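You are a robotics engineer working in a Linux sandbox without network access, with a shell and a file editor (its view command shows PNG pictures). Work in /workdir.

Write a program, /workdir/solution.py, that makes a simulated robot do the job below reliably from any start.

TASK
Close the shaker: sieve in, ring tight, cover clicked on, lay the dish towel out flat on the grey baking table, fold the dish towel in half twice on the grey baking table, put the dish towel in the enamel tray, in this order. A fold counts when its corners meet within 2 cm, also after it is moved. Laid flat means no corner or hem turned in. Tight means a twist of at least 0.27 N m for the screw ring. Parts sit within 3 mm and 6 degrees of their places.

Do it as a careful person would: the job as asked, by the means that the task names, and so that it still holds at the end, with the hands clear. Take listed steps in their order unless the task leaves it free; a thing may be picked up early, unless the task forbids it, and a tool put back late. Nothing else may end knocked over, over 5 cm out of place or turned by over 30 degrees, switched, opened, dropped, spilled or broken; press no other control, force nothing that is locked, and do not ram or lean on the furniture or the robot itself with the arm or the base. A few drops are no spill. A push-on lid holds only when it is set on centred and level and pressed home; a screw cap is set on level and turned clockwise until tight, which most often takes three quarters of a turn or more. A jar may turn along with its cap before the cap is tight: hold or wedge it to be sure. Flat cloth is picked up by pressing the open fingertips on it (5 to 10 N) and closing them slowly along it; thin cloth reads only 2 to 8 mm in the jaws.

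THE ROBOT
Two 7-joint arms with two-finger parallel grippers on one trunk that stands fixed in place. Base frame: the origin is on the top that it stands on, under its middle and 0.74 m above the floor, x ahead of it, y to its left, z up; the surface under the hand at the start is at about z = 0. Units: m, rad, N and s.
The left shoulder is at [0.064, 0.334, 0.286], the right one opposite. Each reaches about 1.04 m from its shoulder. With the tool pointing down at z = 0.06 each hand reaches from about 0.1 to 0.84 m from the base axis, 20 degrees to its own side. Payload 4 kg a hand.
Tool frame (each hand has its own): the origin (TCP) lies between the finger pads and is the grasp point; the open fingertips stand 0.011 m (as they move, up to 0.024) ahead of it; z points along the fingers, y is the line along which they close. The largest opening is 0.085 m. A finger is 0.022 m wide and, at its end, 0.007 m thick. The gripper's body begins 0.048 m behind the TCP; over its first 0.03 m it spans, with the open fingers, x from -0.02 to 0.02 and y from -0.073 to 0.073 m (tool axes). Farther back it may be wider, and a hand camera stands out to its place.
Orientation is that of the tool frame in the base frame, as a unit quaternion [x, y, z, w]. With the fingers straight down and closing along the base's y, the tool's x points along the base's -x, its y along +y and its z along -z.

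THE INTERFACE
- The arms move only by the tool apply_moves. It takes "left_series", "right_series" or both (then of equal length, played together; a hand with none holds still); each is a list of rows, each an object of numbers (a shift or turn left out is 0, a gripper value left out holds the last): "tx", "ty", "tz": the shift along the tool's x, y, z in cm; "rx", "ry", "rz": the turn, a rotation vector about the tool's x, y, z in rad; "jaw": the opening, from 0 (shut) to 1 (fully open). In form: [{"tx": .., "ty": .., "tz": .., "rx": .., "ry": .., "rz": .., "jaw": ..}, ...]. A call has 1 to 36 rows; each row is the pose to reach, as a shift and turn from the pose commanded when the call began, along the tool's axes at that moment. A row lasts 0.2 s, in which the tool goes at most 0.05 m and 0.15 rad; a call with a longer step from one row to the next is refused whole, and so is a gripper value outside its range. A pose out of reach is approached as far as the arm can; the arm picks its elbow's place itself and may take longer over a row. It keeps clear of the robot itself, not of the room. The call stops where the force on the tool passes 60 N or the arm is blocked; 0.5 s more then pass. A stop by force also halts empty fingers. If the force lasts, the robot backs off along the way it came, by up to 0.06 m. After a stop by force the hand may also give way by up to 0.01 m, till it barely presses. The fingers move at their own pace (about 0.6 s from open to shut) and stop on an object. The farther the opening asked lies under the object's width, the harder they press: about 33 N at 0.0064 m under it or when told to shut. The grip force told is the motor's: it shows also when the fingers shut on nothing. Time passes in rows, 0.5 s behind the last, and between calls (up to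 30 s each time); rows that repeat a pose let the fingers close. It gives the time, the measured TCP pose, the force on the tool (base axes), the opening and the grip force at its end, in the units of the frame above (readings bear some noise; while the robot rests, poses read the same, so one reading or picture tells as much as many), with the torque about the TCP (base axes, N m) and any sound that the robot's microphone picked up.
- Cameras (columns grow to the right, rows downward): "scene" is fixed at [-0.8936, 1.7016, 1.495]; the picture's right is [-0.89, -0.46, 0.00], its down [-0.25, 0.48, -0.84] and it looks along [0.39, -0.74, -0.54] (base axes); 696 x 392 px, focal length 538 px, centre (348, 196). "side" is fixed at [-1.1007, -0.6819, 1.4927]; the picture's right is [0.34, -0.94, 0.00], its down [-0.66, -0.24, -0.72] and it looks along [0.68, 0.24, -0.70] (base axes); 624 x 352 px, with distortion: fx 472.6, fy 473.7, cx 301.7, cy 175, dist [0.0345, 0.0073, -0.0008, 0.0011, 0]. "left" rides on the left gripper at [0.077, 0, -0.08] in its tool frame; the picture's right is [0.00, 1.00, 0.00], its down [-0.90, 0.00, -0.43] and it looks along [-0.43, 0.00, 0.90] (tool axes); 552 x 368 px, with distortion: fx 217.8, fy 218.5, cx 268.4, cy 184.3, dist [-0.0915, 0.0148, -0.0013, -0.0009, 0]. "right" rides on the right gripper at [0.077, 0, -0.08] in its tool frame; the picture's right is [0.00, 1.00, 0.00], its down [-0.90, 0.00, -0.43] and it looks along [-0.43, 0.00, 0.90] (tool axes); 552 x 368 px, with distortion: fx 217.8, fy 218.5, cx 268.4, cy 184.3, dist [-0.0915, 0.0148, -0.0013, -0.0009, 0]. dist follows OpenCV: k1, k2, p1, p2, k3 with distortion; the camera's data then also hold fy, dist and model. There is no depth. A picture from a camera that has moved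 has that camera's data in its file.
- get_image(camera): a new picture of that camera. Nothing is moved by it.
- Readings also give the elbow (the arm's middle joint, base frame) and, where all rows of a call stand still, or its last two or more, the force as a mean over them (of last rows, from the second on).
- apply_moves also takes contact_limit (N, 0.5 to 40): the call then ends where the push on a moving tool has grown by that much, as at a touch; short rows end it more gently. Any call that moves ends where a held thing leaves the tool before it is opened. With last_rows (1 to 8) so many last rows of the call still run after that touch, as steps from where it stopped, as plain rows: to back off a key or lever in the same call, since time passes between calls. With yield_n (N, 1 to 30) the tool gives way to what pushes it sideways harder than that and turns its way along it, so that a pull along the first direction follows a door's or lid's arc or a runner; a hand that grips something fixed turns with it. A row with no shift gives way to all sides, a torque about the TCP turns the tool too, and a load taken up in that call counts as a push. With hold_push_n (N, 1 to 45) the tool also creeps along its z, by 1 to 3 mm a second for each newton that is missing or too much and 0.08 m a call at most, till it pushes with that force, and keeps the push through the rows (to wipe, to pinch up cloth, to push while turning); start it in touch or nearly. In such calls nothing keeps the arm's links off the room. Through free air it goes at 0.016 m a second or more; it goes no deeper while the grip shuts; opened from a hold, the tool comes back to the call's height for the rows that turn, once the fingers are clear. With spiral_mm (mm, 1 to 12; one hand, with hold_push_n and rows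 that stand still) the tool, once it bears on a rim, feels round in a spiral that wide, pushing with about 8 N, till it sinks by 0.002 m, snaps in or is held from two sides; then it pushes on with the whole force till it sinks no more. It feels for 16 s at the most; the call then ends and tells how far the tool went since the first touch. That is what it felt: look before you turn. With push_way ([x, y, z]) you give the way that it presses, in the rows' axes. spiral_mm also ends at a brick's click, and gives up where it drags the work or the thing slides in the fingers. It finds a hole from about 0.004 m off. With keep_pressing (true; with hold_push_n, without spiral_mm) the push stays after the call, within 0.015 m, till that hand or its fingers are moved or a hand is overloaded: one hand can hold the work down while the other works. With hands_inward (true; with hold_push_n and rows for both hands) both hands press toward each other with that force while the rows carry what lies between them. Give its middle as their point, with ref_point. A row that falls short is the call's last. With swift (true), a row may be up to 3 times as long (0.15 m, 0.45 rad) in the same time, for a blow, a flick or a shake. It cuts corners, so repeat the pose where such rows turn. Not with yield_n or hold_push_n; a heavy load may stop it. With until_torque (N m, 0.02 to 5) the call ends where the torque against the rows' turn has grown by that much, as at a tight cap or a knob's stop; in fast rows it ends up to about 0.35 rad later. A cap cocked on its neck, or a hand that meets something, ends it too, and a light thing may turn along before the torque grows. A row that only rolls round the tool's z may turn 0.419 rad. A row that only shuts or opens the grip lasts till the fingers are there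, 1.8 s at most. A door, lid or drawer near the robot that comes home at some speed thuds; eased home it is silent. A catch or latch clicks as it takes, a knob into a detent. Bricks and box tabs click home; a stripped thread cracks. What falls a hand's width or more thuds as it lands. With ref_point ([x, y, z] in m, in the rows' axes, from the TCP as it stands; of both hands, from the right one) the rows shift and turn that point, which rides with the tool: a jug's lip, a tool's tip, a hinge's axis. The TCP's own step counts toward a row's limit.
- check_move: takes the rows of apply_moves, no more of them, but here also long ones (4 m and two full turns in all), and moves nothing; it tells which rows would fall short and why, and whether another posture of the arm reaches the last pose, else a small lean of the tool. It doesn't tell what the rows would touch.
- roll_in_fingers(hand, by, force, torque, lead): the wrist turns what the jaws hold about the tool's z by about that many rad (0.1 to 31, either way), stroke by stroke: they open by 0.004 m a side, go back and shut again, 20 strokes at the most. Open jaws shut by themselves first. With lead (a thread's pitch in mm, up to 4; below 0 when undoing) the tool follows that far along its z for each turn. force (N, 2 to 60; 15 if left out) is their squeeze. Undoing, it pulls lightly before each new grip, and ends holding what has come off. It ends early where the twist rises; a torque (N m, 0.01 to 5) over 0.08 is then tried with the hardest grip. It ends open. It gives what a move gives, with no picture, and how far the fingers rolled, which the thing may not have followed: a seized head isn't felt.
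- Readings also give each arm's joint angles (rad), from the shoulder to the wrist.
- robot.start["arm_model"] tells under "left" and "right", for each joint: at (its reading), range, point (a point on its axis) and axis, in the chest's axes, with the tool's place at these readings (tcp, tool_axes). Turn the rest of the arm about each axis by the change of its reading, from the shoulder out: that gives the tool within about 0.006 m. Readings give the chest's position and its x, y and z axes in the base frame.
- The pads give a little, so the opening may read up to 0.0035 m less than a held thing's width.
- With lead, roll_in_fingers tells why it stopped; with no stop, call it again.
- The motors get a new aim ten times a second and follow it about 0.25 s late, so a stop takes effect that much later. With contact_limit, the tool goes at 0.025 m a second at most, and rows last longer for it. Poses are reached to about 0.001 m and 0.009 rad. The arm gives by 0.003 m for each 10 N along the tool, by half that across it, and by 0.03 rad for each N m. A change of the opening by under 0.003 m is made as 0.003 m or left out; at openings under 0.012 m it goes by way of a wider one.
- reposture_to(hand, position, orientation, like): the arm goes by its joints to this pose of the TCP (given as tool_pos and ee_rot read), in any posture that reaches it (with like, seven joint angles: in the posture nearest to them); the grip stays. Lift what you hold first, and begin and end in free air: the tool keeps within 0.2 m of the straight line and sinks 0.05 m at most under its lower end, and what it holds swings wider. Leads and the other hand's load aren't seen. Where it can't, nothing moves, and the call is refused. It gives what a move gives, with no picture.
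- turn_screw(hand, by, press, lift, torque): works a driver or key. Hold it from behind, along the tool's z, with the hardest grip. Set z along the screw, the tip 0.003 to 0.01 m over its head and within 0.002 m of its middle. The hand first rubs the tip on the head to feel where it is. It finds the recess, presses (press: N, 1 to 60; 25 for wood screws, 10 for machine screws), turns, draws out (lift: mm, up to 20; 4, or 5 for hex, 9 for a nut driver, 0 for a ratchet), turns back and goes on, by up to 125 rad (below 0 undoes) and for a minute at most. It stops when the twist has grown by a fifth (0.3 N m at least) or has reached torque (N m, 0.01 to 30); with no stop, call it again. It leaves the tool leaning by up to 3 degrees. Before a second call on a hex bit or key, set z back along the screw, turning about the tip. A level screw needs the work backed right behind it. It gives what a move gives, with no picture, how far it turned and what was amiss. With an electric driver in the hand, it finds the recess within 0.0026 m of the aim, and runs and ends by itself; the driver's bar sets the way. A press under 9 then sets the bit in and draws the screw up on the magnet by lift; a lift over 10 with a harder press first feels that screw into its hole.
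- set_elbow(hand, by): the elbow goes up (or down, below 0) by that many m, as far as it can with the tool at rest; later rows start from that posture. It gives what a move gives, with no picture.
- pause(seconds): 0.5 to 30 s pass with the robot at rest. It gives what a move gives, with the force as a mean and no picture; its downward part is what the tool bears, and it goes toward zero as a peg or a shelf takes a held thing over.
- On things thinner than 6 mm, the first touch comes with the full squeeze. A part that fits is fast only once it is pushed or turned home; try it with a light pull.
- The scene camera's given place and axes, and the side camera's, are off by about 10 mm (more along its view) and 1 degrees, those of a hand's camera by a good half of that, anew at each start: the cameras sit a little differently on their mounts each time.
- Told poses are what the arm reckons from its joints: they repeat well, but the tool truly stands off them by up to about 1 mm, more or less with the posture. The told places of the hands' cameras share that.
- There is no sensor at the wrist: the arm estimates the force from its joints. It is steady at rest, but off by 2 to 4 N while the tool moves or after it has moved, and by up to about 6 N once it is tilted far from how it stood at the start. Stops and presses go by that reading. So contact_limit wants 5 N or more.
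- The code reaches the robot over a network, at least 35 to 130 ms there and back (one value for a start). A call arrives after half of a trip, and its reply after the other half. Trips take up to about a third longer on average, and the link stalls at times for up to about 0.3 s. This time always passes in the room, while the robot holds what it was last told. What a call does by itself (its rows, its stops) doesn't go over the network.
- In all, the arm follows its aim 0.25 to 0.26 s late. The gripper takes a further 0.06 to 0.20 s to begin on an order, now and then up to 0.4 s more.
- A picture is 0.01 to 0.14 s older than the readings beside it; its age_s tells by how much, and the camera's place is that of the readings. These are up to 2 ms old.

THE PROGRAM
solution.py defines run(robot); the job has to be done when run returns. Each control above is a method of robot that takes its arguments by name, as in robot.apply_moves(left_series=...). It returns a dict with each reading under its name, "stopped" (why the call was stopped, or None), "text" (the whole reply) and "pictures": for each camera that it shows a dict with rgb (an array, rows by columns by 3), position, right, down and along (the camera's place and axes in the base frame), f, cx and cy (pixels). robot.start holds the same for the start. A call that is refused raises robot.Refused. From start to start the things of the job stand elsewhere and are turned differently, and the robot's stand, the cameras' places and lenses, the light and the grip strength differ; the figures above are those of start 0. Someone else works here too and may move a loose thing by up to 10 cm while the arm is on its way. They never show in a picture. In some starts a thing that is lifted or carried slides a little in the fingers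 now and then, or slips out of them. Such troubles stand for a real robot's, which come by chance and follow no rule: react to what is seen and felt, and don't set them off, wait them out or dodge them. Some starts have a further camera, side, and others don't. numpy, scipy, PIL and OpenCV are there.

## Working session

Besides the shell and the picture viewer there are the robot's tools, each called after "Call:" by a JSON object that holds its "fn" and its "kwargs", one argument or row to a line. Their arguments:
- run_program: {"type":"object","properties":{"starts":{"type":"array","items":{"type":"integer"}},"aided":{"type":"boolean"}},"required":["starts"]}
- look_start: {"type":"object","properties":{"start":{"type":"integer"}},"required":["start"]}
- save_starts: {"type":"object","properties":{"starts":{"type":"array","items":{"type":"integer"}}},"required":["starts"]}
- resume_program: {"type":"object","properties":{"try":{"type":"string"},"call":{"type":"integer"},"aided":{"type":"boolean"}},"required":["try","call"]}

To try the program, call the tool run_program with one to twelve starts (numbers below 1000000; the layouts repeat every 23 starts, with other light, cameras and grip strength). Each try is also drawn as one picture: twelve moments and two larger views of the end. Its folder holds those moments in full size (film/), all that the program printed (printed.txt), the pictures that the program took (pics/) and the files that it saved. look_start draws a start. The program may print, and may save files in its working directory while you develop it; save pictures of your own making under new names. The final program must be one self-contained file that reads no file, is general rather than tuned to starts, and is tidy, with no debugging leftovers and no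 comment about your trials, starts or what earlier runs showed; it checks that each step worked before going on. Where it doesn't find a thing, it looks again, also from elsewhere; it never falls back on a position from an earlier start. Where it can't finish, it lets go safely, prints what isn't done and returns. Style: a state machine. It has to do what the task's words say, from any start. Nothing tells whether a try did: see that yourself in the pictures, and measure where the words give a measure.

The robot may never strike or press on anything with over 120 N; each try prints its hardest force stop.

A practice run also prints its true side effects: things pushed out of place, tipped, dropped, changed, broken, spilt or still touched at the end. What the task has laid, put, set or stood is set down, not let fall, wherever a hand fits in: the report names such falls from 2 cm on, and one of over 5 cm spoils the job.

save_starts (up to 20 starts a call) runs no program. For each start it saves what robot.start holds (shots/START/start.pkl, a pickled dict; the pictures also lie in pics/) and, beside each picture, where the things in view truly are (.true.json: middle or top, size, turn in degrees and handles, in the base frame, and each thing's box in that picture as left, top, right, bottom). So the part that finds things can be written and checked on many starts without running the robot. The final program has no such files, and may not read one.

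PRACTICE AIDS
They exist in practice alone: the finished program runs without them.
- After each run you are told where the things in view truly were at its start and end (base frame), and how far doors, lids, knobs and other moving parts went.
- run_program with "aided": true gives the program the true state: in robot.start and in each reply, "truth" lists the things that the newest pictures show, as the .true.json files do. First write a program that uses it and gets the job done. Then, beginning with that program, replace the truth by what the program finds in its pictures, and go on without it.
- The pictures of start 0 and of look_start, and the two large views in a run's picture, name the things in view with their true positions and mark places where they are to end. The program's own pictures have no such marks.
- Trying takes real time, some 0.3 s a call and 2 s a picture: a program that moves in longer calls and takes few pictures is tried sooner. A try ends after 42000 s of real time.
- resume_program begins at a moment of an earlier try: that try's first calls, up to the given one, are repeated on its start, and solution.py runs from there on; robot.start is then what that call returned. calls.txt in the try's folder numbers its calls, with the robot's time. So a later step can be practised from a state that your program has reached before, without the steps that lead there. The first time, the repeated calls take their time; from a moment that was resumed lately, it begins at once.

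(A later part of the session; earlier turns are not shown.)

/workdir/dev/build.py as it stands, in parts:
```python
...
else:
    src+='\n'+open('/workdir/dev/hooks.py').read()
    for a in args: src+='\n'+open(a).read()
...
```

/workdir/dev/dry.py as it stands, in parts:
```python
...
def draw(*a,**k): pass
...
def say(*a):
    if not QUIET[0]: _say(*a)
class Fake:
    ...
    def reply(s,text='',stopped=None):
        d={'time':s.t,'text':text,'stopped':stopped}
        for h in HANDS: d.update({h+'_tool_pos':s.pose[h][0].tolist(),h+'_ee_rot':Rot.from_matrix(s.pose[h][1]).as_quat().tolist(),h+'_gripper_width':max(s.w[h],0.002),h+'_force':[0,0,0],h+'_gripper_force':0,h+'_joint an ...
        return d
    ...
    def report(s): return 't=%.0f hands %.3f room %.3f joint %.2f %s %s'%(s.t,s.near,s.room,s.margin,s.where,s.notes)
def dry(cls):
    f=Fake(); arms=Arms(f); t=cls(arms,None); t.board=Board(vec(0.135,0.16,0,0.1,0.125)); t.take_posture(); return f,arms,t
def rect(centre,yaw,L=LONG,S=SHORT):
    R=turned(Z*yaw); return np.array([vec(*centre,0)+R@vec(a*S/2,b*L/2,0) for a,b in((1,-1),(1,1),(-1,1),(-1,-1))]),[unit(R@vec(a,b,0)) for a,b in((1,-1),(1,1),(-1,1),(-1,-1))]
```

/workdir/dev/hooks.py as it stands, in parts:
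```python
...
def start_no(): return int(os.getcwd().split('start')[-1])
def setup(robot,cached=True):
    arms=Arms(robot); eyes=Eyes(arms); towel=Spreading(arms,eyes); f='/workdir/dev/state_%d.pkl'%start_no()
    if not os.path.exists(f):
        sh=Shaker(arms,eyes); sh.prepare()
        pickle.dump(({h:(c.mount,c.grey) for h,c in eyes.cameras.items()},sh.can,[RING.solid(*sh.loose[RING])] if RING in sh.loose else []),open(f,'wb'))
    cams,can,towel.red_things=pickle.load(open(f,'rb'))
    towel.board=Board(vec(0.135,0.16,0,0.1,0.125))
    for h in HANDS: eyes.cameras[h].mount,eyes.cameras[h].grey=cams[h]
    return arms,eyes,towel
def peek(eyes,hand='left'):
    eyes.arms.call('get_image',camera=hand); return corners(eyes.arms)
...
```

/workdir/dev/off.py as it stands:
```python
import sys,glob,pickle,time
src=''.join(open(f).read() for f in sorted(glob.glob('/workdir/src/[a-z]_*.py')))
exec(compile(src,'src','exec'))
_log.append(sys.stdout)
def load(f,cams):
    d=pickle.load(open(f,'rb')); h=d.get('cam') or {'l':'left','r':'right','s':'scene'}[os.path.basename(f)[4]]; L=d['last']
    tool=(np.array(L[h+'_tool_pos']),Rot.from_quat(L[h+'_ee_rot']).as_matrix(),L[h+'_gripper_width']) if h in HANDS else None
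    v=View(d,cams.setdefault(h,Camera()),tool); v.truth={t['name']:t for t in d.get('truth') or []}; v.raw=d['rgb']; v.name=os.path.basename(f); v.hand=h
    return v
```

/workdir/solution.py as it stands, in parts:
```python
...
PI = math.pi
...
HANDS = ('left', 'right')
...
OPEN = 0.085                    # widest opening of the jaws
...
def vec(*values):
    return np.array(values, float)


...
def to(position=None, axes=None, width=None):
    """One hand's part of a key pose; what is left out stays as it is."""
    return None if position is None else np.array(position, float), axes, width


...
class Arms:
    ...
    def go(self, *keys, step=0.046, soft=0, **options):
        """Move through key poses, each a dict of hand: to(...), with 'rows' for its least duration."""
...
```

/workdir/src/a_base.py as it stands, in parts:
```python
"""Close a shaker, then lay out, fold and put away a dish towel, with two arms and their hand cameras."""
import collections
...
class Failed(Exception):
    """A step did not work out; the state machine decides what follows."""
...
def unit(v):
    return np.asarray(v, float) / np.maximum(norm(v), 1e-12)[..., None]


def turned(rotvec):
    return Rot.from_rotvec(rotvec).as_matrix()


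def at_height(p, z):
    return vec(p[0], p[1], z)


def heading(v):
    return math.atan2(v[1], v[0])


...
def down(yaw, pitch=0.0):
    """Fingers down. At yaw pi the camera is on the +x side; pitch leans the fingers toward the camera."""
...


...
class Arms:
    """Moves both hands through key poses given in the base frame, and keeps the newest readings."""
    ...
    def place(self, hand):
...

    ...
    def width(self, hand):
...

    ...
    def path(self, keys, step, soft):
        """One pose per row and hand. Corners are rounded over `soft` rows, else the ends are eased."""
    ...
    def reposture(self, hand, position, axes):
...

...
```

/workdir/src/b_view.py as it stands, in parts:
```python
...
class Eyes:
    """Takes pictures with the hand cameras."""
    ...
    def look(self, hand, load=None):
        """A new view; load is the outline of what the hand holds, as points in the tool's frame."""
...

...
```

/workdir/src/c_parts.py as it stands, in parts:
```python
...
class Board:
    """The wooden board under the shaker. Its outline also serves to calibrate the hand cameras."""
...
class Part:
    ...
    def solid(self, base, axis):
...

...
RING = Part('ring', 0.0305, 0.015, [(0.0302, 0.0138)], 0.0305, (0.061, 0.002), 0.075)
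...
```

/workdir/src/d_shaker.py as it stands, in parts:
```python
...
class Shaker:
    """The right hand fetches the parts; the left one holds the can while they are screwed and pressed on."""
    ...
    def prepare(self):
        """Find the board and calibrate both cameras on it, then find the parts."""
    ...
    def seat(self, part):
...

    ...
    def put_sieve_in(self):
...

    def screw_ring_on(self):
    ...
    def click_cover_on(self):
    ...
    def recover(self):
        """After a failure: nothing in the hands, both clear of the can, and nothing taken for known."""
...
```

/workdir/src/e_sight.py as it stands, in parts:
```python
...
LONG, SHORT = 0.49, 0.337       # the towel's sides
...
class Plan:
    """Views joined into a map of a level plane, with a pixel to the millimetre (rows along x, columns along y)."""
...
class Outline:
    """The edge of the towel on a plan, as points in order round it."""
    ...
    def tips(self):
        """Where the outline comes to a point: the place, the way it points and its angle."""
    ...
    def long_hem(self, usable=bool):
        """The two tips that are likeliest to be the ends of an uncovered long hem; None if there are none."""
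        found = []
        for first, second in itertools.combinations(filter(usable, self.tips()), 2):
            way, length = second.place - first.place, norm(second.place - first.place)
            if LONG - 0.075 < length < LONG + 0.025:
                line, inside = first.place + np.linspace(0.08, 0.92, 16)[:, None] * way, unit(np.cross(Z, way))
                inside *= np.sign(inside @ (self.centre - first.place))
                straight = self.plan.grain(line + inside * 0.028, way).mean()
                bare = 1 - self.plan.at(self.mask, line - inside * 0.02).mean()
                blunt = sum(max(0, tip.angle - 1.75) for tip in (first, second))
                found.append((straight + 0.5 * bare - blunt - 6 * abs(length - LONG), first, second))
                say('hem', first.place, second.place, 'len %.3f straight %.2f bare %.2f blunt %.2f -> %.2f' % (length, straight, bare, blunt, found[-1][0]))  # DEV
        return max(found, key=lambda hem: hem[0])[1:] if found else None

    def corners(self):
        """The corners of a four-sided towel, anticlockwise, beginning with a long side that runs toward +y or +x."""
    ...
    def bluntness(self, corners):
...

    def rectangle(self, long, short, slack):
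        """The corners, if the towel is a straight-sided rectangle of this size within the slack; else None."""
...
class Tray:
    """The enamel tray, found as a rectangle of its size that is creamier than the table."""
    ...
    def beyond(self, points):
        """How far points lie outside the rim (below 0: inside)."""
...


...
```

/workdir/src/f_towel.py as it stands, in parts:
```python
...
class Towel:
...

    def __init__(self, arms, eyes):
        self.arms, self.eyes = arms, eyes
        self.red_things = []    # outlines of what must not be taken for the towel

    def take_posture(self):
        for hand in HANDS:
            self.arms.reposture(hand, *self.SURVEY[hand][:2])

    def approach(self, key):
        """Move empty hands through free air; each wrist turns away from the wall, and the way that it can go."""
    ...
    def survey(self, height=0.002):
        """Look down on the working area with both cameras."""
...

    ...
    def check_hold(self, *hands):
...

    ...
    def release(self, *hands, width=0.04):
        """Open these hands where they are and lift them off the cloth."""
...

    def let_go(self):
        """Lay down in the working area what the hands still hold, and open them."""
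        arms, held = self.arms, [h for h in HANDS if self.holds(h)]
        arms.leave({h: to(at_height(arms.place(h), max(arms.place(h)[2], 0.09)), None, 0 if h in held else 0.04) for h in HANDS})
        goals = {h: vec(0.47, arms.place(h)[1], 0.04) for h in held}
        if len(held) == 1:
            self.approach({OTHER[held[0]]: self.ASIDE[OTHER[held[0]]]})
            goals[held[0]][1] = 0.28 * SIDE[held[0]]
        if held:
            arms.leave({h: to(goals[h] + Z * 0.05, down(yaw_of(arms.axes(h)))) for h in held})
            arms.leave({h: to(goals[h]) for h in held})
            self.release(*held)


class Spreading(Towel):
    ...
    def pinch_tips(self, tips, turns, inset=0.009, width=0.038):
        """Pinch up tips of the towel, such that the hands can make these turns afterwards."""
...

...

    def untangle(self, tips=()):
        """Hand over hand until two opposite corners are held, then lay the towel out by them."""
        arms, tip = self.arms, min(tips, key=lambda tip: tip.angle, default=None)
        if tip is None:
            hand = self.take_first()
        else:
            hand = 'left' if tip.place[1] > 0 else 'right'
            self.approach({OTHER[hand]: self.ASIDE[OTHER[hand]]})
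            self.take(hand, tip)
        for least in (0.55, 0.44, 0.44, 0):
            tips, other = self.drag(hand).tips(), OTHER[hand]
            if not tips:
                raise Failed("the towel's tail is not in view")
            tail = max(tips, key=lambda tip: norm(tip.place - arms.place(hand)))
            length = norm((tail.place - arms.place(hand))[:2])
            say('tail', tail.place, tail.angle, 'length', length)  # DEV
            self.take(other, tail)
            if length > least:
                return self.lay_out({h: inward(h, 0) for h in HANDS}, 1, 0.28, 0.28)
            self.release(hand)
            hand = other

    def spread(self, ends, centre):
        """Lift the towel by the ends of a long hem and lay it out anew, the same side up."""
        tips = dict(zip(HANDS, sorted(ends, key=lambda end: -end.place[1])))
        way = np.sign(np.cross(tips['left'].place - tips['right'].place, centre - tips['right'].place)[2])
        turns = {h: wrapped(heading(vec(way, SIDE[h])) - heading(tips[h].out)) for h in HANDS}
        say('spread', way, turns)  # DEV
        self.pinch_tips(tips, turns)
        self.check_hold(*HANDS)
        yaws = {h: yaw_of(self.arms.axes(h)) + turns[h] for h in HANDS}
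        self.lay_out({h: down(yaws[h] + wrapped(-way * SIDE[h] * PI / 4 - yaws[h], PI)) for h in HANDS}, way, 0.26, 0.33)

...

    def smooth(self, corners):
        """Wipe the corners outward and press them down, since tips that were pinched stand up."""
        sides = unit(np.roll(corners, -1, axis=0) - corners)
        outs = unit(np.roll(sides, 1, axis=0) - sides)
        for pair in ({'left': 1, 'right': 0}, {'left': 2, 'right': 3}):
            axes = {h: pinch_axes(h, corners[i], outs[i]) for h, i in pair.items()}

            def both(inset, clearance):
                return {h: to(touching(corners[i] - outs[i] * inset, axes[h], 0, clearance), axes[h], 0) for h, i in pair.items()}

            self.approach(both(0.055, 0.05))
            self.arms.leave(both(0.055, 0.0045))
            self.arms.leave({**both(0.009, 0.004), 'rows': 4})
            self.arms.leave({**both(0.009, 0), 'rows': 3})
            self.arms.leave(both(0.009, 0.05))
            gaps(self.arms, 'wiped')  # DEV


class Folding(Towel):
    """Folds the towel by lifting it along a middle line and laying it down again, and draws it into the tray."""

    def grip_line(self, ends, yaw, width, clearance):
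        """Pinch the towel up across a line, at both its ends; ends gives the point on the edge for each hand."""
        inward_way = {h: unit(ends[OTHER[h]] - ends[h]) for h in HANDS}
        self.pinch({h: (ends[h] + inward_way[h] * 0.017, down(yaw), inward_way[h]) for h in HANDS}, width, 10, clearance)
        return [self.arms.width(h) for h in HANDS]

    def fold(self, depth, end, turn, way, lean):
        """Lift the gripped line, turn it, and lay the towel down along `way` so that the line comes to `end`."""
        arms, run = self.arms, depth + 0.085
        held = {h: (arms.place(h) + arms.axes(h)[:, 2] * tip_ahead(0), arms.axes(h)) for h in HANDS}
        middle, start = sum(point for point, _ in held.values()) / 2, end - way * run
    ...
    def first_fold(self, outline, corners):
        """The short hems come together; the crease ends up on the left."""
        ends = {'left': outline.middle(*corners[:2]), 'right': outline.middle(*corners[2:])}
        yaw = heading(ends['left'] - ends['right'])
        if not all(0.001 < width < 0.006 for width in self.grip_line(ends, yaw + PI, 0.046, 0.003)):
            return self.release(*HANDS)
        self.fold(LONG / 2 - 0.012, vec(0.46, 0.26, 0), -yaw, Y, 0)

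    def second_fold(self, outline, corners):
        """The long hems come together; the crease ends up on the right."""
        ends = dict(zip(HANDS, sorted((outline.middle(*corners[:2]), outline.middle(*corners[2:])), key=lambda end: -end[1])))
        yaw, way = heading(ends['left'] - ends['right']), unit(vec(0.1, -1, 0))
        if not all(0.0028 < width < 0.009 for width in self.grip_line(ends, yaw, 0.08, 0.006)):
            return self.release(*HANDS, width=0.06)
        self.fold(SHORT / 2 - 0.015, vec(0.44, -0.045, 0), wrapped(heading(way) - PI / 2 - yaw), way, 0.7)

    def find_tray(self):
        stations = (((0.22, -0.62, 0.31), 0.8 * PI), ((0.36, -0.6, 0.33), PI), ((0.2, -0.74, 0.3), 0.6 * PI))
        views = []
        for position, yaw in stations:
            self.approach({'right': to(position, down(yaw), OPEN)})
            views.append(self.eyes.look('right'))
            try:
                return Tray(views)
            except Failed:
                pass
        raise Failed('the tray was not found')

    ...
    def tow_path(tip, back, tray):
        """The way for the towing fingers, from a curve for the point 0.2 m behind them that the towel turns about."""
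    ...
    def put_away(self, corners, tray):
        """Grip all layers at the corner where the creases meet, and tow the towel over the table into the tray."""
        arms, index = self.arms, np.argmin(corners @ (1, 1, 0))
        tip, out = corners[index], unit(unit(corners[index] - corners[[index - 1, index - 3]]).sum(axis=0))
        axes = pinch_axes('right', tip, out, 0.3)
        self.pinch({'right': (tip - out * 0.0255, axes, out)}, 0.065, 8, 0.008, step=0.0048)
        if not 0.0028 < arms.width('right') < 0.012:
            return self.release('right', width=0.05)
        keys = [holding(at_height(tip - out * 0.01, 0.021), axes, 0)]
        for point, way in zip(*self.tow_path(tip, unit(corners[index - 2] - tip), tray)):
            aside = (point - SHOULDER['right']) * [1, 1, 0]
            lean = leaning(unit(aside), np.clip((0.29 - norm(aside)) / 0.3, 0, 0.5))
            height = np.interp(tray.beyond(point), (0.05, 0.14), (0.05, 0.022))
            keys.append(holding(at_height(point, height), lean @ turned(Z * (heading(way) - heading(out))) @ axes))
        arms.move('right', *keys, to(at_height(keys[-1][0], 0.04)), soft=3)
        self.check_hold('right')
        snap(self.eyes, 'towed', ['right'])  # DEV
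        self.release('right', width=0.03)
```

```bash
cd /workdir; python3 - <<'E'
s=open('src/f_towel.py').read()
s=s.replace('''    def __init__(self, arms, eyes):
        self.arms, self.eyes = arms, eyes
        self.red_things = []    # outlines of what must not be taken for the towel
''','''    def __init__(self, arms, eyes, board, red_things):
        self.arms, self.eyes, self.board = arms, eyes, board
        self.red_things = red_things    # outlines of what must not be taken for the towel
''')
s=s.replace('''        for hand in HANDS:
            self.arms.reposture(hand, *self.SURVEY[hand][:2])''','''        self.arms.go({h: to(at_height(self.arms.place(h), 0.28), width=OPEN) for h in HANDS})
        for hand in HANDS[::-1]:
            self.arms.reposture(hand, *self.SURVEY[hand][:2])''')
s=s.replace('''        if not all(0.001 < width < 0.006 for width in self.grip_line(ends, yaw + PI, 0.046, 0.003)):
            return self.release(*HANDS)
''','''        self.grip_line(ends, yaw + PI, 0.046, 0.003, (0.001, 0.006))
''').replace('''        if not all(0.0028 < width < 0.009 for width in self.grip_line(ends, yaw, 0.08, 0.006)):
            return self.release(*HANDS, width=0.06)
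''','''        self.grip_line(ends, yaw, 0.08, 0.006, (0.0028, 0.009))
''').replace('''        if not 0.0028 < arms.width('right') < 0.012:
            return self.release('right', width=0.05)
''','''        self.check_layers(('right',), 0.0028, 0.012)
''').replace('''width, 10, clearance)
        return [self.arms.width(h) for h in HANDS]
''','''width, 10, clearance)
        self.check_layers(HANDS, *thickness)
''').replace('''    def grip_line(self, ends, yaw, width, clearance):''','''    def check_layers(self, hands, thinnest, thickest):
        """Let go again unless the jaws' openings show that they have all layers."""
        if not all(thinnest < self.arms.width(h) < thickest for h in hands):
            self.release(*hands, width=0.05)
            raise Failed('the fingers did not get all layers')

    def grip_line(self, ends, yaw, width, clearance, thickness):''')
s=s.replace('''        self.pinch_tips(tips, turns)
        self.check_hold(*HANDS)
''','''        self.pinch_tips(tips, turns)
        self.check_layers(HANDS, 0.0006, 0.005)
''')
i=s.index("    def check_layers"); j=s.index("    def grip_line"); block=s[i:j]; s=s[:i]+s[j:]
s=s.replace("    def let_go(self):",block.replace("that they have all layers","the right number of layers").replace("did not get all layers","did not get the right layers")+"    def let_go(self):")
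s=s.replace("found.append((straight","found.append((straight")
s+='''
    def lies_in(self, tray):
        """Whether all of the towel lies inside the tray's rim."""
        self.approach({'right': self.OVER_TRAY[0]})
        view = self.eyes.look('right')
        outline = Outline(Plan([view], tray.centre, (0.26, 0.26), height=0.012))
        draw(self.arms, outline)  # DEV
        say('INSIDE', Tray([view]).beyond(outline.points).max(), outline.rectangle(LONG / 2, SHORT / 2, 0.03) is not None)  # DEV
        return Tray([view]).beyond(outline.points).max() < 0.005
'''
old=s[s.index("    def find_tray(self):"):s.index("            try:\n                return Tray(views)")]
s=s.replace(old,'''    def find_tray(self):
        views = []
        for station in self.OVER_TRAY:
            self.approach({'right': station})
            views.append(self.eyes.look('right'))
''').replace('''and draws it into the tray."""
''','''and draws it into the tray."""

    OVER_TRAY = [to(position, down(yaw * PI), OPEN)
                 for position, yaw in (((0.2, -0.63, 0.31), 0.8), ((0.36, -0.6, 0.33), 1), ((0.2, -0.74, 0.3), 0.6))]
''')
open('src/f_towel.py','w').write(s)
s=open('src/e_sight.py').read()
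s=s.replace("        return max(found, key=lambda hem: hem[0])[1:] if found else None","        score, *ends = max(found, key=lambda hem: hem[0], default=[0])\n        return ends if score > 0.25 else None")
open('src/e_sight.py','w').write(s)
s=open('dev/hooks.py').read()
s=s[:s.index("def setup(")]+'''def setup(robot):
    job=Job(robot); arms,eyes,sh=job.arms,job.eyes,job.shaker; f='/workdir/dev/state_%d.pkl'%start_no()
    if not os.path.exists(f):
        sh.prepare()
        pickle.dump(({h:(c.mount,c.grey) for h,c in eyes.cameras.items()},sh.can,[RING.solid(*sh.loose[RING])] if RING in sh.loose else []),open(f,'wb'))
    cams,can,red=pickle.load(open(f,'rb'))
    job.spreading,job.folding=[k(arms,eyes,Board(vec(0.135,0.16,0,0.1,0.125)),red) for k in (Spreading,Folding)]
    for h in HANDS: eyes.cameras[h].mount,eyes.cameras[h].grey=cams[h]
    return job
'''+s[s.index("def peek("):]
open('dev/hooks.py','w').write(s)
s=open('dev/dry.py').read()
s=s.replace("t=cls(arms,None); t.board=Board(vec(0.135,0.16,0,0.1,0.125));","t=cls(arms,None,Board(vec(0.135,0.16,0,0.1,0.125)),[]);").replace("max(s.w[h],0.002)","max(s.w[h],0.004)")
open('dev/dry.py','w').write(s)
E
cat > src/z_main.py <<'E'


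# ---------------------------------------------------------------- the state machine

State = collections.namedtuple('State', 'action step visits on_failure')


class Job:
    """Each state does one thing and names the next. A failure leads, by way of free hands, to the state's fallback."""

    STEPS = ('sieve in', 'ring tight', 'cover clicked on', 'towel laid flat', 'first fold', 'second fold', 'towel in the tray')

    def __init__(self, robot):
        self.arms = Arms(robot)
        self.eyes = Eyes(self.arms)
        self.shaker = Shaker(self.arms, self.eyes)
        self.spreading = self.folding = None
        self.outline = self.corners = self.hem = self.tray = None   # what was last seen
        self.smoothed = False
        self.states = {
            'look round': State(self.look_round, 0, 3, 'look round'),
            'sieve': State(self.sieve, 0, 4, 'sieve'),
            'ring': State(self.ring, 1, 4, 'ring'),
            'cover': State(self.cover, 2, 4, 'cover'),
            'turn to towel': State(self.turn_to_towel, 3, 3, 'turn to towel'),
            'untangle': State(self.untangle, 3, 6, 'inspect'),
            'inspect': State(self.inspect, 3, 36, 'untangle'),
            'spread': State(self.spread, 3, 12, 'inspect'),
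            'smooth': State(self.smooth, 3, 10, 'inspect'),
            'first fold': State(self.first_fold, 4, 6, 'inspect'),
            'inspect half': State(self.inspect_half, 4, 10, 'inspect'),
            'second fold': State(self.second_fold, 5, 8, 'inspect half'),
            'find tray': State(self.find_tray, 6, 8, 'find tray'),
            'inspect quarter': State(self.inspect_quarter, 5, 10, 'inspect'),
            'put away': State(self.put_away, 6, 8, 'find tray'),
            'inspect tray': State(self.inspect_tray, 6, 4, 'inspect'),
        }

    def run(self, name='look round'):
        visits = collections.Counter()
        while name != 'done':
            state = self.states[name]
            visits[name] += 1
            say('STATE', name, 'call', self.arms.calls, 't', self.arms.reading['time'])  # DEV
            if name in getattr(self, 'stop', ()): return  # DEV
            if visits[name] > state.visits:
                return print('Not done:', ', '.join(self.STEPS[state.step:]))
            try:
                name = state.action()
            except Failed as trouble:
                print(f'{name}: {trouble}')
                say('FAILED', name, trouble)  # DEV
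                self.free_hands()
                name = state.on_failure
        print('Done:', ', '.join(self.STEPS))

    def free_hands(self):
        for _ in range(3):
            try:
                return self.spreading.let_go() if self.spreading else self.shaker.recover()
            except Failed as trouble:
                print(f'letting go: {trouble}')
                say('FAILED letting go', trouble)  # DEV

    # -- the shaker

    def look_round(self):
        self.shaker.prepare()
        return 'sieve'

    def sieve(self):
        self.shaker.put_sieve_in()
        return 'ring'

    def ring(self):
        self.shaker.screw_ring_on()
        return 'cover'

    def cover(self):
        self.shaker.click_cover_on()
        ring = RING.solid(self.shaker.seat(RING), Z)
        self.spreading, self.folding = (kind(self.arms, self.eyes, self.shaker.board, [ring]) for kind in (Spreading, Folding))
        return 'turn to towel'

    # -- laying the towel flat

    def turn_to_towel(self):
        self.spreading.take_posture()
        return 'untangle'

    def untangle(self):
        self.smoothed = False
        self.spreading.untangle(filter(self.spreading.clear, self.outline.tips()) if self.outline else ())
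        return 'inspect'

    def inspect(self):
        self.outline = None
        self.outline = self.spreading.survey()
        self.corners = self.outline.rectangle(LONG, SHORT, 0.017)
        if self.corners is not None and self.spreading.in_place(self.corners):
            if not self.smoothed:
                return 'smooth'
            if self.outline.bluntness(self.corners).max() < 0.01:
                return 'first fold'
        self.hem = self.outline.long_hem(self.spreading.clear)
        return 'spread' if self.hem else 'untangle'

    def spread(self):
        self.smoothed = False
        self.spreading.spread(self.hem, self.outline.centre)
        return 'inspect'

    def smooth(self):
        self.spreading.smooth(self.corners)
        self.smoothed = True
        return 'inspect'

    # -- folding it and putting it away

    def first_fold(self):
        self.folding.first_fold(self.outline, self.corners)
        return 'inspect half'

    def see_packet(self, long, short, height):
        self.outline = self.folding.survey(height)
        self.corners = self.outline.rectangle(long, short, 0.019)
        if self.corners is None:
            raise Failed('the corners do not meet')

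    def inspect_half(self):
        self.see_packet(SHORT, LONG / 2, 0.004)
        return 'second fold'

    def second_fold(self):
        self.folding.second_fold(self.outline, self.corners)
        return 'find tray'

    def find_tray(self):
        self.tray = self.folding.find_tray()
        return 'inspect quarter'

    def inspect_quarter(self):
        self.see_packet(LONG / 2, SHORT / 2, 0.008)
        return 'put away'

    def put_away(self):
        self.folding.put_away(self.corners, self.tray)
        return 'inspect tray'

    def inspect_tray(self):
        if not self.folding.lies_in(self.tray):
            raise Failed('the towel does not lie inside the tray')
        return 'done'


def run(robot):
    Job(robot).run()
E
python3 - <<'E'
s=open('/workdir/src/f_towel.py').read()
s=s.replace('''    def smooth(self, corners):''','''    def in_place(self, corners):
        """Whether the towel lies such that both hands can work on it."""
        return (unit(corners[1] - corners[0])[1] > 0.97 and abs(corners[:, 1].mean()) < 0.06
                and self.NEAR < corners[:, 0].min() and corners[:, 0].max() < self.FAR)

    def smooth(self, corners):''')
open('/workdir/src/f_towel.py','w').write(s)
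E
cat dev/build.py
cat > /tmp/t.py <<'E'
exec(open('/workdir/dev/dry.py').read())
import traceback
class O:
    def middle(s,a,b): return (a+b)/2
def tr(e): print('  ',e,[l.name+':%d'%l.lineno for l in traceback.extract_tb(e.__traceback__)][1:])
for centre,yaw in (((0.475,0),0),((0.51,-0.01),0.05),((0.46,0.05),-0.1),((0.5,-0.05),0.1)):
    f,arms,t=dry(Spreading); c,o=rect(centre,yaw)
    try: t.smooth(c); t.approach(t.SURVEY)
    except Failed as e: tr(e)
    print('smooth',centre,f.report())
    f,arms,t=dry(Folding)
    try: t.first_fold(O(),c); t.approach(t.SURVEY)
    except Failed as e: tr(e)
    print('fold1',centre,f.report())
for centre,yaw in (((0.46,0.14),0),((0.47,0.14),0.08),((0.45,0.14),-0.08)):
    f,arms,t=dry(Folding); c,o=rect(centre,yaw-PI/2,SHORT,LONG/2)
    try: t.second_fold(O(),c); t.approach({'right':t.OVER_TRAY[0]}); t.approach(t.SURVEY)
    except Failed as e: tr(e)
    print('fold2',centre,f.report())
for x,y,a in ((0.156,-0.574,-13),(0.171,-0.57,-22),(0.133,-0.55,-10),(0.129,-0.594,0),(0.133,-0.656,20),(0.182,-0.64,27),(0.25,-0.6,0),(0.13,-0.73,0)):
    f,arms,t=dry(Folding); c,o=rect((0.43,0.04),0.1-PI/2,LONG/2,SHORT/2); T=Tray.__new__(Tray); T.centre,T.axes=vec(x,y,0),turned(Z*math.radians(a))
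    try: t.put_away(c,T); t.approach({'right':t.OVER_TRAY[0]})
    except Failed as e: tr(e)
    print('tow',x,y,a,f.report())
    i=np.argmin(c@(1,1,0)); P,W=t.tow_path(c[i],unit(c[i-2]-c[i]),T); print('     ',c[i,:2],[(int(p[0]*100),int(p[1]*100),int(np.degrees(heading(w))%360)) for p,w in zip(P,W)])
E
python3 /tmp/t.py
```

```text
import sys,glob,re
"usage: build.py [final] [test.py]"
parts=[open(f).read() for f in sorted(glob.glob('/workdir/src/[a-z]_*.py'))]
src=''.join(parts)
args=sys.argv[1:]
if 'final' in args:
    src=''.join(l for l in src.splitlines(True) if not l.rstrip().endswith('# DEV'))
    src=re.sub(r'\n{4,}','\n\n\n',src).rstrip()+'\n'
else:
    src+='\n'+open('/workdir/dev/hooks.py').read()
    for a in args: src+='\n'+open(a).read()
open('/workdir/solution.py','w').write(src)
compile(src,'solution.py','exec')
smooth (0.475, 0) t=23 hands 0.250 room 0.002 joint 0.13 ('l', 4, [0.31, 0.23, 0.02]) []
   the left hand would come too near the furniture ['first_fold:1567', 'grip_line:1540', 'pinch:1367', 'approach:1321', 'leave:243', 'go:219']
fold1 (0.475, 0) t=5 hands 0.101 room 0.002 joint 0.34 ('l', 6, [0.46, -0.02, 0.38]) []
   the right hand would come too near the furniture ['smooth:1525', 'leave:243', 'go:219']
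smooth (0.51, -0.01) t=8 hands 0.253 room 0.002 joint 0.34 ('l', 6, [0.46, -0.02, 0.38]) []
   the left hand would come too near the furniture ['first_fold:1567', 'grip_line:1540', 'pinch:1367', 'approach:1321', 'leave:243', 'go:219']
fold1 (0.51, -0.01) t=5 hands 0.079 room 0.002 joint 0.34 ('l', 6, [0.46, -0.02, 0.38]) []
smooth (0.46, 0.05) t=23 hands 0.250 room 0.002 joint 0.12 ('l', 4, [0.32, 0.3, 0.02]) []
fold1 (0.46, 0.05) t=20 hands 0.102 room 0.002 joint 0.04 ('l', 4, [0.61, -0.05, 0.28]) [('reach', 'left', [0.61, -0.06, 0.28], 'j4', np.float64(0.04))]
   the right hand would come too near the furniture ['smooth:1525', 'leave:243', 'go:219']
smooth (0.5, -0.05) t=8 hands 0.253 room 0.002 joint 0.34 ('l', 6, [0.46, -0.02, 0.38]) []
   the left hand would come too near the furniture ['first_fold:1567', 'grip_line:1540', 'pinch:1367', 'approach:1321', 'leave:243', 'go:219']
fold1 (0.5, -0.05) t=5 hands 0.090 room 0.002 joint 0.34 ('l', 6, [0.46, -0.02, 0.38]) []
fold2 (0.46, 0.14) t=28 hands -0.003 room 0.002 joint 0.03 ('r', 4, [0.52, 0.2, 0.2]) [('reach', 'right', [0.52, 0.2, 0.2], 'j4', np.float64(0.03))]
fold2 (0.47, 0.14) t=28 hands 0.003 room 0.002 joint 0.03 ('r', 4, [0.52, 0.2, 0.2]) [('reach', 'right', [0.52, 0.2, 0.2], 'j4', np.float64(0.03))]
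fold2 (0.45, 0.14) t=28 hands -0.008 room 0.002 joint 0.04 ('r', 4, [0.52, 0.2, 0.2]) [('reach', 'right', [0.52, 0.2, 0.2], 'j4', np.float64(0.04))]
tow 0.156 -0.574 -13 t=17 hands 0.187 room 0.002 joint 0.18 ('r', 4, [0.05, -0.62, 0.04]) []
      [ 0.317 -0.056] [(44, -24, 261), (41, -34, 259), (39, -42, 257), (36, -49, 253), (32, -55, 247), (27, -59, 240), (22, -61, 231), (16, -62, 221), (10, -62, 210), (4, -61, 201)]
tow 0.171 -0.57 -22 t=17 hands 0.187 room 0.002 joint 0.18 ('r', 4, [0.06, -0.6, 0.04]) []
      [ 0.317 -0.056] [(44, -25, 262), (42, -35, 261), (40, -43, 259), (38, -51, 256), (34, -57, 251), (30, -61, 244), (24, -64, 234), (18, -64, 220), (11, -62, 206), (5, -59, 192)]
tow 0.133 -0.55 -10 t=17 hands 0.187 room 0.002 joint 0.18 ('r', 4, [0.03, -0.6, 0.04]) []
      [ 0.317 -0.056] [(43, -24, 260), (40, -33, 257), (37, -41, 253), (33, -48, 248), (29, -52, 242), (23, -56, 235), (18, -58, 226), (13, -59, 218), (7, -59, 210), (2, -59, 204)]
tow 0.129 -0.594 0 t=17 hands 0.187 room 0.002 joint 0.22 ('r', 4, [0.23, -0.57, 0.07]) []
      [ 0.317 -0.056] [(43, -24, 259), (40, -33, 256), (36, -41, 252), (32, -48, 247), (27, -53, 241), (22, -57, 235), (17, -60, 229), (12, -62, 223), (7, -64, 218), (3, -65, 214)]
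tow 0.133 -0.656 20 t=17 hands 0.187 room 0.002 joint 0.20 ('r', 4, [0.32, -0.45, 0.06]) []
      [ 0.317 -0.056] [(42, -24, 258), (38, -33, 253), (34, -41, 248), (29, -48, 243), (24, -53, 239), (19, -58, 235), (15, -62, 232), (11, -66, 230), (8, -70, 231), (6, -74, 234)]
tow 0.182 -0.64 27 t=17 hands 0.187 room 0.002 joint 0.21 ('r', 4, [0.27, -0.52, 0.07]) []
      [ 0.317 -0.056] [(42, -24, 258), (39, -33, 254), (35, -41, 250), (30, -47, 245), (26, -52, 241), (22, -56, 237), (18, -60, 235), (15, -64, 235), (13, -69, 237), (12, -74, 241)]
tow 0.25 -0.6 0 t=17 hands 0.187 room 0.002 joint 0.26 ('r', 4, [0.33, -0.04, 0.02]) []
      [ 0.317 -0.056] [(45, -24, 264), (44, -34, 264), (43, -42, 263), (41, -49, 261), (39, -55, 258), (36, -60, 252), (31, -63, 244), (26, -65, 234), (21, -66, 223), (15, -66, 214)]
tow 0.13 -0.73 0 t=18 hands 0.187 room 0.002 joint 0.26 ('r', 4, [0.33, -0.04, 0.02]) []
      [ 0.317 -0.056] [(43, -25, 260), (40, -35, 258), (37, -45, 255), (33, -53, 252), (29, -61, 248), (25, -67, 244), (20, -72, 238), (15, -76, 232), (9, -79, 224), (3, -79, 214)]
```

```bash
cd /workdir && ls src dev && wc -l src/*.py && cat src/a_base.py
```

```text
dev:
build.py
dry.py
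e_sight_air.py
f_towel_air.py
f_towel_v1.py
fold_head.py
fold_tail.py
g.sh
geo.py
hooks.py
l.sh
last.sh
lib0.py
lib1.py
lib2.py
mont.py
off.py
state_3.pkl
state_6.pkl
sum.sh
t.py
t1.py
t_const.py
t_parts.py
t_parts2.py
t_plan.py
t_tips.py
top.py
x.sh

src:
a_base.py
b_view.py
c_parts.py
d_shaker.py
e_sight.py
f_towel.py
z_main.py
  278 src/a_base.py
  160 src/b_view.py
  193 src/c_parts.py
  419 src/d_shaker.py
  185 src/e_sight.py
  388 src/f_towel.py
  157 src/z_main.py
 1780 total
"""Close a shaker, then lay out, fold and put away a dish towel, with two arms and their hand cameras."""
import collections
import itertools
import math
import os, pickle, time  # DEV

import cv2
import numpy as np
from scipy.interpolate import CubicHermiteSpline
from scipy.ndimage import gaussian_filter1d, minimum_filter1d
from scipy.optimize import least_squares
from scipy.spatial.transform import Rotation as Rot

PI = math.pi
X, Y, Z = np.eye(3)
HANDS = ('left', 'right')
SIDE = {'left': 1, 'right': -1}
OTHER = {'left': 'right', 'right': 'left'}
SHOULDER = {h: np.array([0.06, 0.33 * SIDE[h], 0.286]) for h in HANDS}
OPEN = 0.085                    # widest opening of the jaws
LOOK_DOWN = 0.44                # pitch of a hand whose camera looks straight down
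WALL_X, WALL_Y = 0.73, -0.925
CUPBOARD_X, CUPBOARD_Z = 0.405, 0.745
_log = []  # DEV
def say(*a):  # DEV
    if not _log: _log.append(open('log.txt', 'a', buffering=1))  # DEV
    print(*[np.round(x, 4).tolist() if isinstance(x, (np.ndarray, float)) else x for x in a], file=_log[0])  # DEV


class Failed(Exception):
    """A step did not work out; the state machine decides what follows."""


class Parted(Failed):
    """A move ended because something that the fingers touched has left them."""


# ---------------------------------------------------------------- geometry

def vec(*values):
    return np.array(values, float)


def norm(v):
    return np.linalg.norm(v, axis=-1)


def unit(v):
    return np.asarray(v, float) / np.maximum(norm(v), 1e-12)[..., None]


def turned(rotvec):
    return Rot.from_rotvec(rotvec).as_matrix()


def at_height(p, z):
    return vec(p[0], p[1], z)


def heading(v):
    return math.atan2(v[1], v[0])


def wrapped(angle, period=2 * PI):
    return (angle + period / 2) % period - period / 2


def down(yaw, pitch=0.0):
    """Fingers down. At yaw pi the camera is on the +x side; pitch leans the fingers toward the camera."""
    return turned(Z * yaw) @ np.diag([-1.0, 1.0, -1.0]) @ turned(Y * pitch)


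def inward(hand, pitch, swing=0.0):
    """Fingers leaning toward the other arm with the camera beneath; swing points them toward +x."""
    return down(PI + SIDE[hand] * (PI / 2 + swing), -pitch)


def tip_ahead(width):
    """How far the fingertips stand ahead of the TCP at an opening."""
    return 0.011 + 0.013 * (1 - (width / OPEN) ** 2)


def to(position=None, axes=None, width=None):
    """One hand's part of a key pose; what is left out stays as it is."""
    return None if position is None else np.array(position, float), axes, width


def hand_spheres(position, axes, width):
    """Centres and radii of spheres that stand for the fingers, the gripper, its camera and the wrist."""
    tip, half = tip_ahead(width), width / 2
    finger = [(half + 0.0035, tip - 0.003, 0.003), (half + 0.005, tip - 0.016, 0.005),
              (half + 0.009, tip - 0.034, 0.008), (0.6 * half + 0.036, -0.06, 0.013)]
    balls = [(x * max(0.004, 0.011 - r), y * s, z, r) for y, z, r in finger for x in (-1, 1) for s in (-1, 1)]
    balls += [(0, 0, -0.075, 0.03), (0, 0, -0.11, 0.042), (0, 0, -0.2, 0.05), (0, 0, -0.31, 0.055),
              (0.077, 0, -0.085, 0.025), (0.06, 0, -0.17, 0.04)]
    balls = np.array(balls)
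    return position + balls[:, :3] @ axes.T, balls[:, 3]


def room_clearance(position, axes):
    """Distance of a hand's body from the table, the walls and the cupboard."""
    centres, radii = hand_spheres(position, axes, 0.04)
    x, y, z = centres[-10:].T
    cupboard = np.hypot(np.maximum(CUPBOARD_X - x, 0), np.maximum(CUPBOARD_Z - z, 0))
    return (np.min([cupboard, WALL_X - x, y - WALL_Y, z], axis=0) - radii[-10:]).min()


# ---------------------------------------------------------------- motion

class Chain:
    """Kinematics of one arm, used to choose plain elbow-up postures."""

    def __init__(self, start, hand):
        model, chest = start['arm_model'][hand], np.array(start['chest position'])
        self.at, self.range = np.array(model['at']), np.array(model['range'])
        self.points, self.axes = np.array(model['point']) + chest, unit(model['axis'])
        self.tcp = np.array(model['tcp']) + chest
        self.tool = Rot.from_matrix(np.array(model['tool_axes']).T).as_matrix()

    def forward(self, joints):
        axes, shift = np.eye(3), np.zeros(3)
        for point, step in zip(self.points, turned(self.axes * (joints - self.at)[:, None])):
            shift, axes = shift + axes @ (point - step @ point), axes @ step
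        return axes @ self.tcp + shift, axes @ self.tool

    def posture(self, position, axes):
        def misfit(joints):
            p, r = self.forward(joints)
            return np.r_[(p - position) * 10, Rot.from_matrix(r.T @ axes).as_rotvec() * 3,
                         joints * [0, 0.002, 0.02, 0, 0.004, 0, 0.002]]

        low, high = self.range[:, 0] + 0.05, self.range[:, 1] - 0.05
        low[5] = 0.05
        base = heading(position - self.points[0]) * self.axes[0][2]
        seeds = [np.clip([base, 0.5, 0, 1.6, 0, 1.0, roll], low + 0.01, high - 0.01) for roll in (0, 2, -2)]
        return min((least_squares(misfit, q, bounds=(low, high)) for q in seeds), key=lambda fit: fit.cost).x


class Arms:
    """Moves both hands through key poses given in the base frame, and keeps the newest readings."""

    def __init__(self, robot):
        self.robot, self.reading = robot, robot.start
        self.calls, self.truth = 0, robot.start.get('truth')  # DEV
        if 'arm_model' not in robot.start: robot.start['arm_model'] = pickle.load(open('/workdir/shots/0/start.pkl', 'rb'))['arm_model']; robot.start.setdefault('chest position', [0, 0, 0.2858])  # DEV
        self.chain = {h: Chain(robot.start, h) for h in HANDS}

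    def place(self, hand):
        return np.array(self.reading[hand + '_tool_pos'])

    def axes(self, hand):
        return Rot.from_quat(self.reading[hand + '_ee_rot']).as_matrix()

    def width(self, hand):
        return self.reading[hand + '_gripper_width']

    def force(self, hand):
        return np.array(self.reading[hand + '_force'])

    def call(self, control, **arguments):
        t0 = time.time(); self.calls += 1  # DEV
        try:
            reply = getattr(self.robot, control)(**arguments)
        except self.robot.Refused as refusal:
            say(self.calls, control, 'REFUSED', refusal)  # DEV
            raise Failed(f'{control} was refused: {refusal}') from None
        if 'left_tool_pos' in reply:
            self.reading = reply
            say(self.calls, control[:5], 't=%.1f(%d)' % (reply['time'], time.time() - t0), *['%s %s F%s w%.4f g%d' % (h[0], np.round(self.place(h), 4).tolist(), reply[h + '_force'], self.width(h), reply[h + '_gripper_force']) for h in HANDS if h + '_series' in arguments or arguments.get('hand') == h])  # DEV
            [say('    |', l[:200]) for l in reply['text'].split('\n') if not l.startswith(('time:', 'left_', 'right_', 'chest', 'left joints', 'right joints', 'stops so'))]  # DEV
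        if control == 'check_move' and 'short' in reply['text']: say(self.calls, 'check', reply['text'][:150])  # DEV
        if reply.get('truth'): self.truth = reply['truth']  # DEV
        return reply

    def series(self, hand, poses):
        """Rows for apply_moves that lead through these poses."""
        origin, frame = self.place(hand), self.axes(hand)
        rows = []
        for position, axes, width in poses:
            change = np.r_[frame.T @ (position - origin) * 100, Rot.from_matrix(frame.T @ axes).as_rotvec()]
            rows.append(dict(zip(('tx', 'ty', 'tz', 'rx', 'ry', 'rz'), change.tolist())))
            if width is not None:
                rows[-1]['jaw'] = float(np.clip(width / OPEN, 0, 1))
        return rows

    def path(self, keys, step, soft):
        """One pose per row and hand. Corners are rounded over `soft` rows, else the ends are eased."""
        hands = [h for h in HANDS if any(h in key for key in keys)]
        now = {h: (self.place(h), self.axes(h)) for h in hands}
        poses = {h: [] for h in hands}
        for index, key in enumerate(keys):
            legs, count = {}, key.get('rows', 1)
            for h in hands:
                (p, r), (q, s, width) = now[h], key.get(h, to())
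                now[h] = q, s = p if q is None else q, r if s is None else s
                legs[h] = p, r, q - p, Rot.from_matrix(r.T @ s).as_rotvec(), width
                count = max(count, math.ceil(max(norm(q - p) / step, norm(legs[h][3]) / 0.135)))
            shares = [1.0] * count
            if not soft and count >= 3 and index == len(keys) - 1:
                shares[-1:] = [0.7, 0.3]
            if not soft and count >= 3 and index == 0:
                shares[:1] = [0.3, 0.7]
            for u in np.cumsum(shares) / sum(shares):
                for h, (p, r, shift, turn, width) in legs.items():
                    poses[h].append((p + shift * u, r @ turned(turn * u), width))
        for h in hands if soft else ():
            padded = [(self.place(h), self.axes(h), None)] * (soft - 1) + poses[h] + poses[h][-1:] * (soft - 1)
            windows = [padded[i:i + soft] for i in range(len(padded) - soft + 1)]
            poses[h] = [(np.mean([p for p, _, _ in w], axis=0),
                         Rot.from_matrix([r for _, r, _ in w]).mean().as_matrix(), w[0][2]) for w in windows]
        return poses

    def go(self, *keys, step=0.046, soft=0, **options):
        """Move through key poses, each a dict of hand: to(...), with 'rows' for its least duration."""
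        poses = self.path(keys, step, soft)
        for h, rows in poses.items():
            least = min(0.008, room_clearance(self.place(h), self.axes(h)) - 0.002)
            if min(room_clearance(p, r) for p, r, _ in rows) < least:
                raise Failed(f'the {h} hand would come too near the furniture')
        count = len(next(iter(poses.values())))
        size = math.ceil(count / math.ceil(count / 36))
        for first in range(0, count, size):
            rows = {h + '_series': self.series(h, poses[h][first:first + size]) for h in poses}
            reply = self.call('apply_moves', **rows, **options)
            if 'out of reach' in reply['text']:
                raise Failed('a pose was out of reach')
            if reply['stopped'] and 'as was asked' not in reply['text']:
                raise (Parted if 'left the tool' in reply['text'] else Failed)(reply['stopped'])
            if reply['stopped']:
                break
        return reply

    def move(self, hand, *keys, **options):
        return self.go(*[{hand: key} for key in keys], **options)

    def grip(self, hand, width, rows=2):
        return self.go({hand: to(width=width), 'rows': rows})

    def leave(self, key, **options):
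        """Move to one key pose with fingers that are not meant to keep what they touch."""
        for _ in range(3):
            try:
                return self.go(key, **options)
            except Parted:
                pass
        return self.go(key, **options)

    def settle(self, hand, position, axes):
        """Take out what is left of the arm's following error."""
        if norm((self.place(hand) - position)[:2]) > 0.0005:
            self.go({hand: to(position, axes), 'rows': 2})

    def feel(self, hand, shift, limit=6):
        """Move slowly until the hand or its load touches something; tells whether it did."""
        return bool(self.move(hand, to(self.place(hand) + shift), step=0.004, contact_limit=limit)['stopped'])

    def reaches(self, hand, *keys):
        poses = self.path([{hand: key} for key in keys], 1.0, 0)[hand]
        if min(room_clearance(p, r) for p, r, _ in poses) < 0.008:
            return False
        poses = poses[::-1][::math.ceil(len(poses) / 12)][::-1] if len(poses) > 36 else poses
        return 'fall short' not in self.call('check_move', **{hand + '_series': self.series(hand, poses)})['text']

    def reposture(self, hand, position, axes):
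        position = np.array(position, float)
        self.call('reposture_to', hand=hand, position=position.tolist(),
                  orientation=Rot.from_matrix(axes).as_quat().tolist(),
                  like=self.chain[hand].posture(position, axes).tolist())

    def travel(self, hand, position, axes, width=None):
        """Go through free air: straight if the arm can, else by its joints."""
        if self.reaches(hand, to(position, axes, width)):
            self.move(hand, to(position, axes, width))
        else:
            self.reposture(hand, position, axes)
            if width is not None:
                self.grip(hand, width)
```

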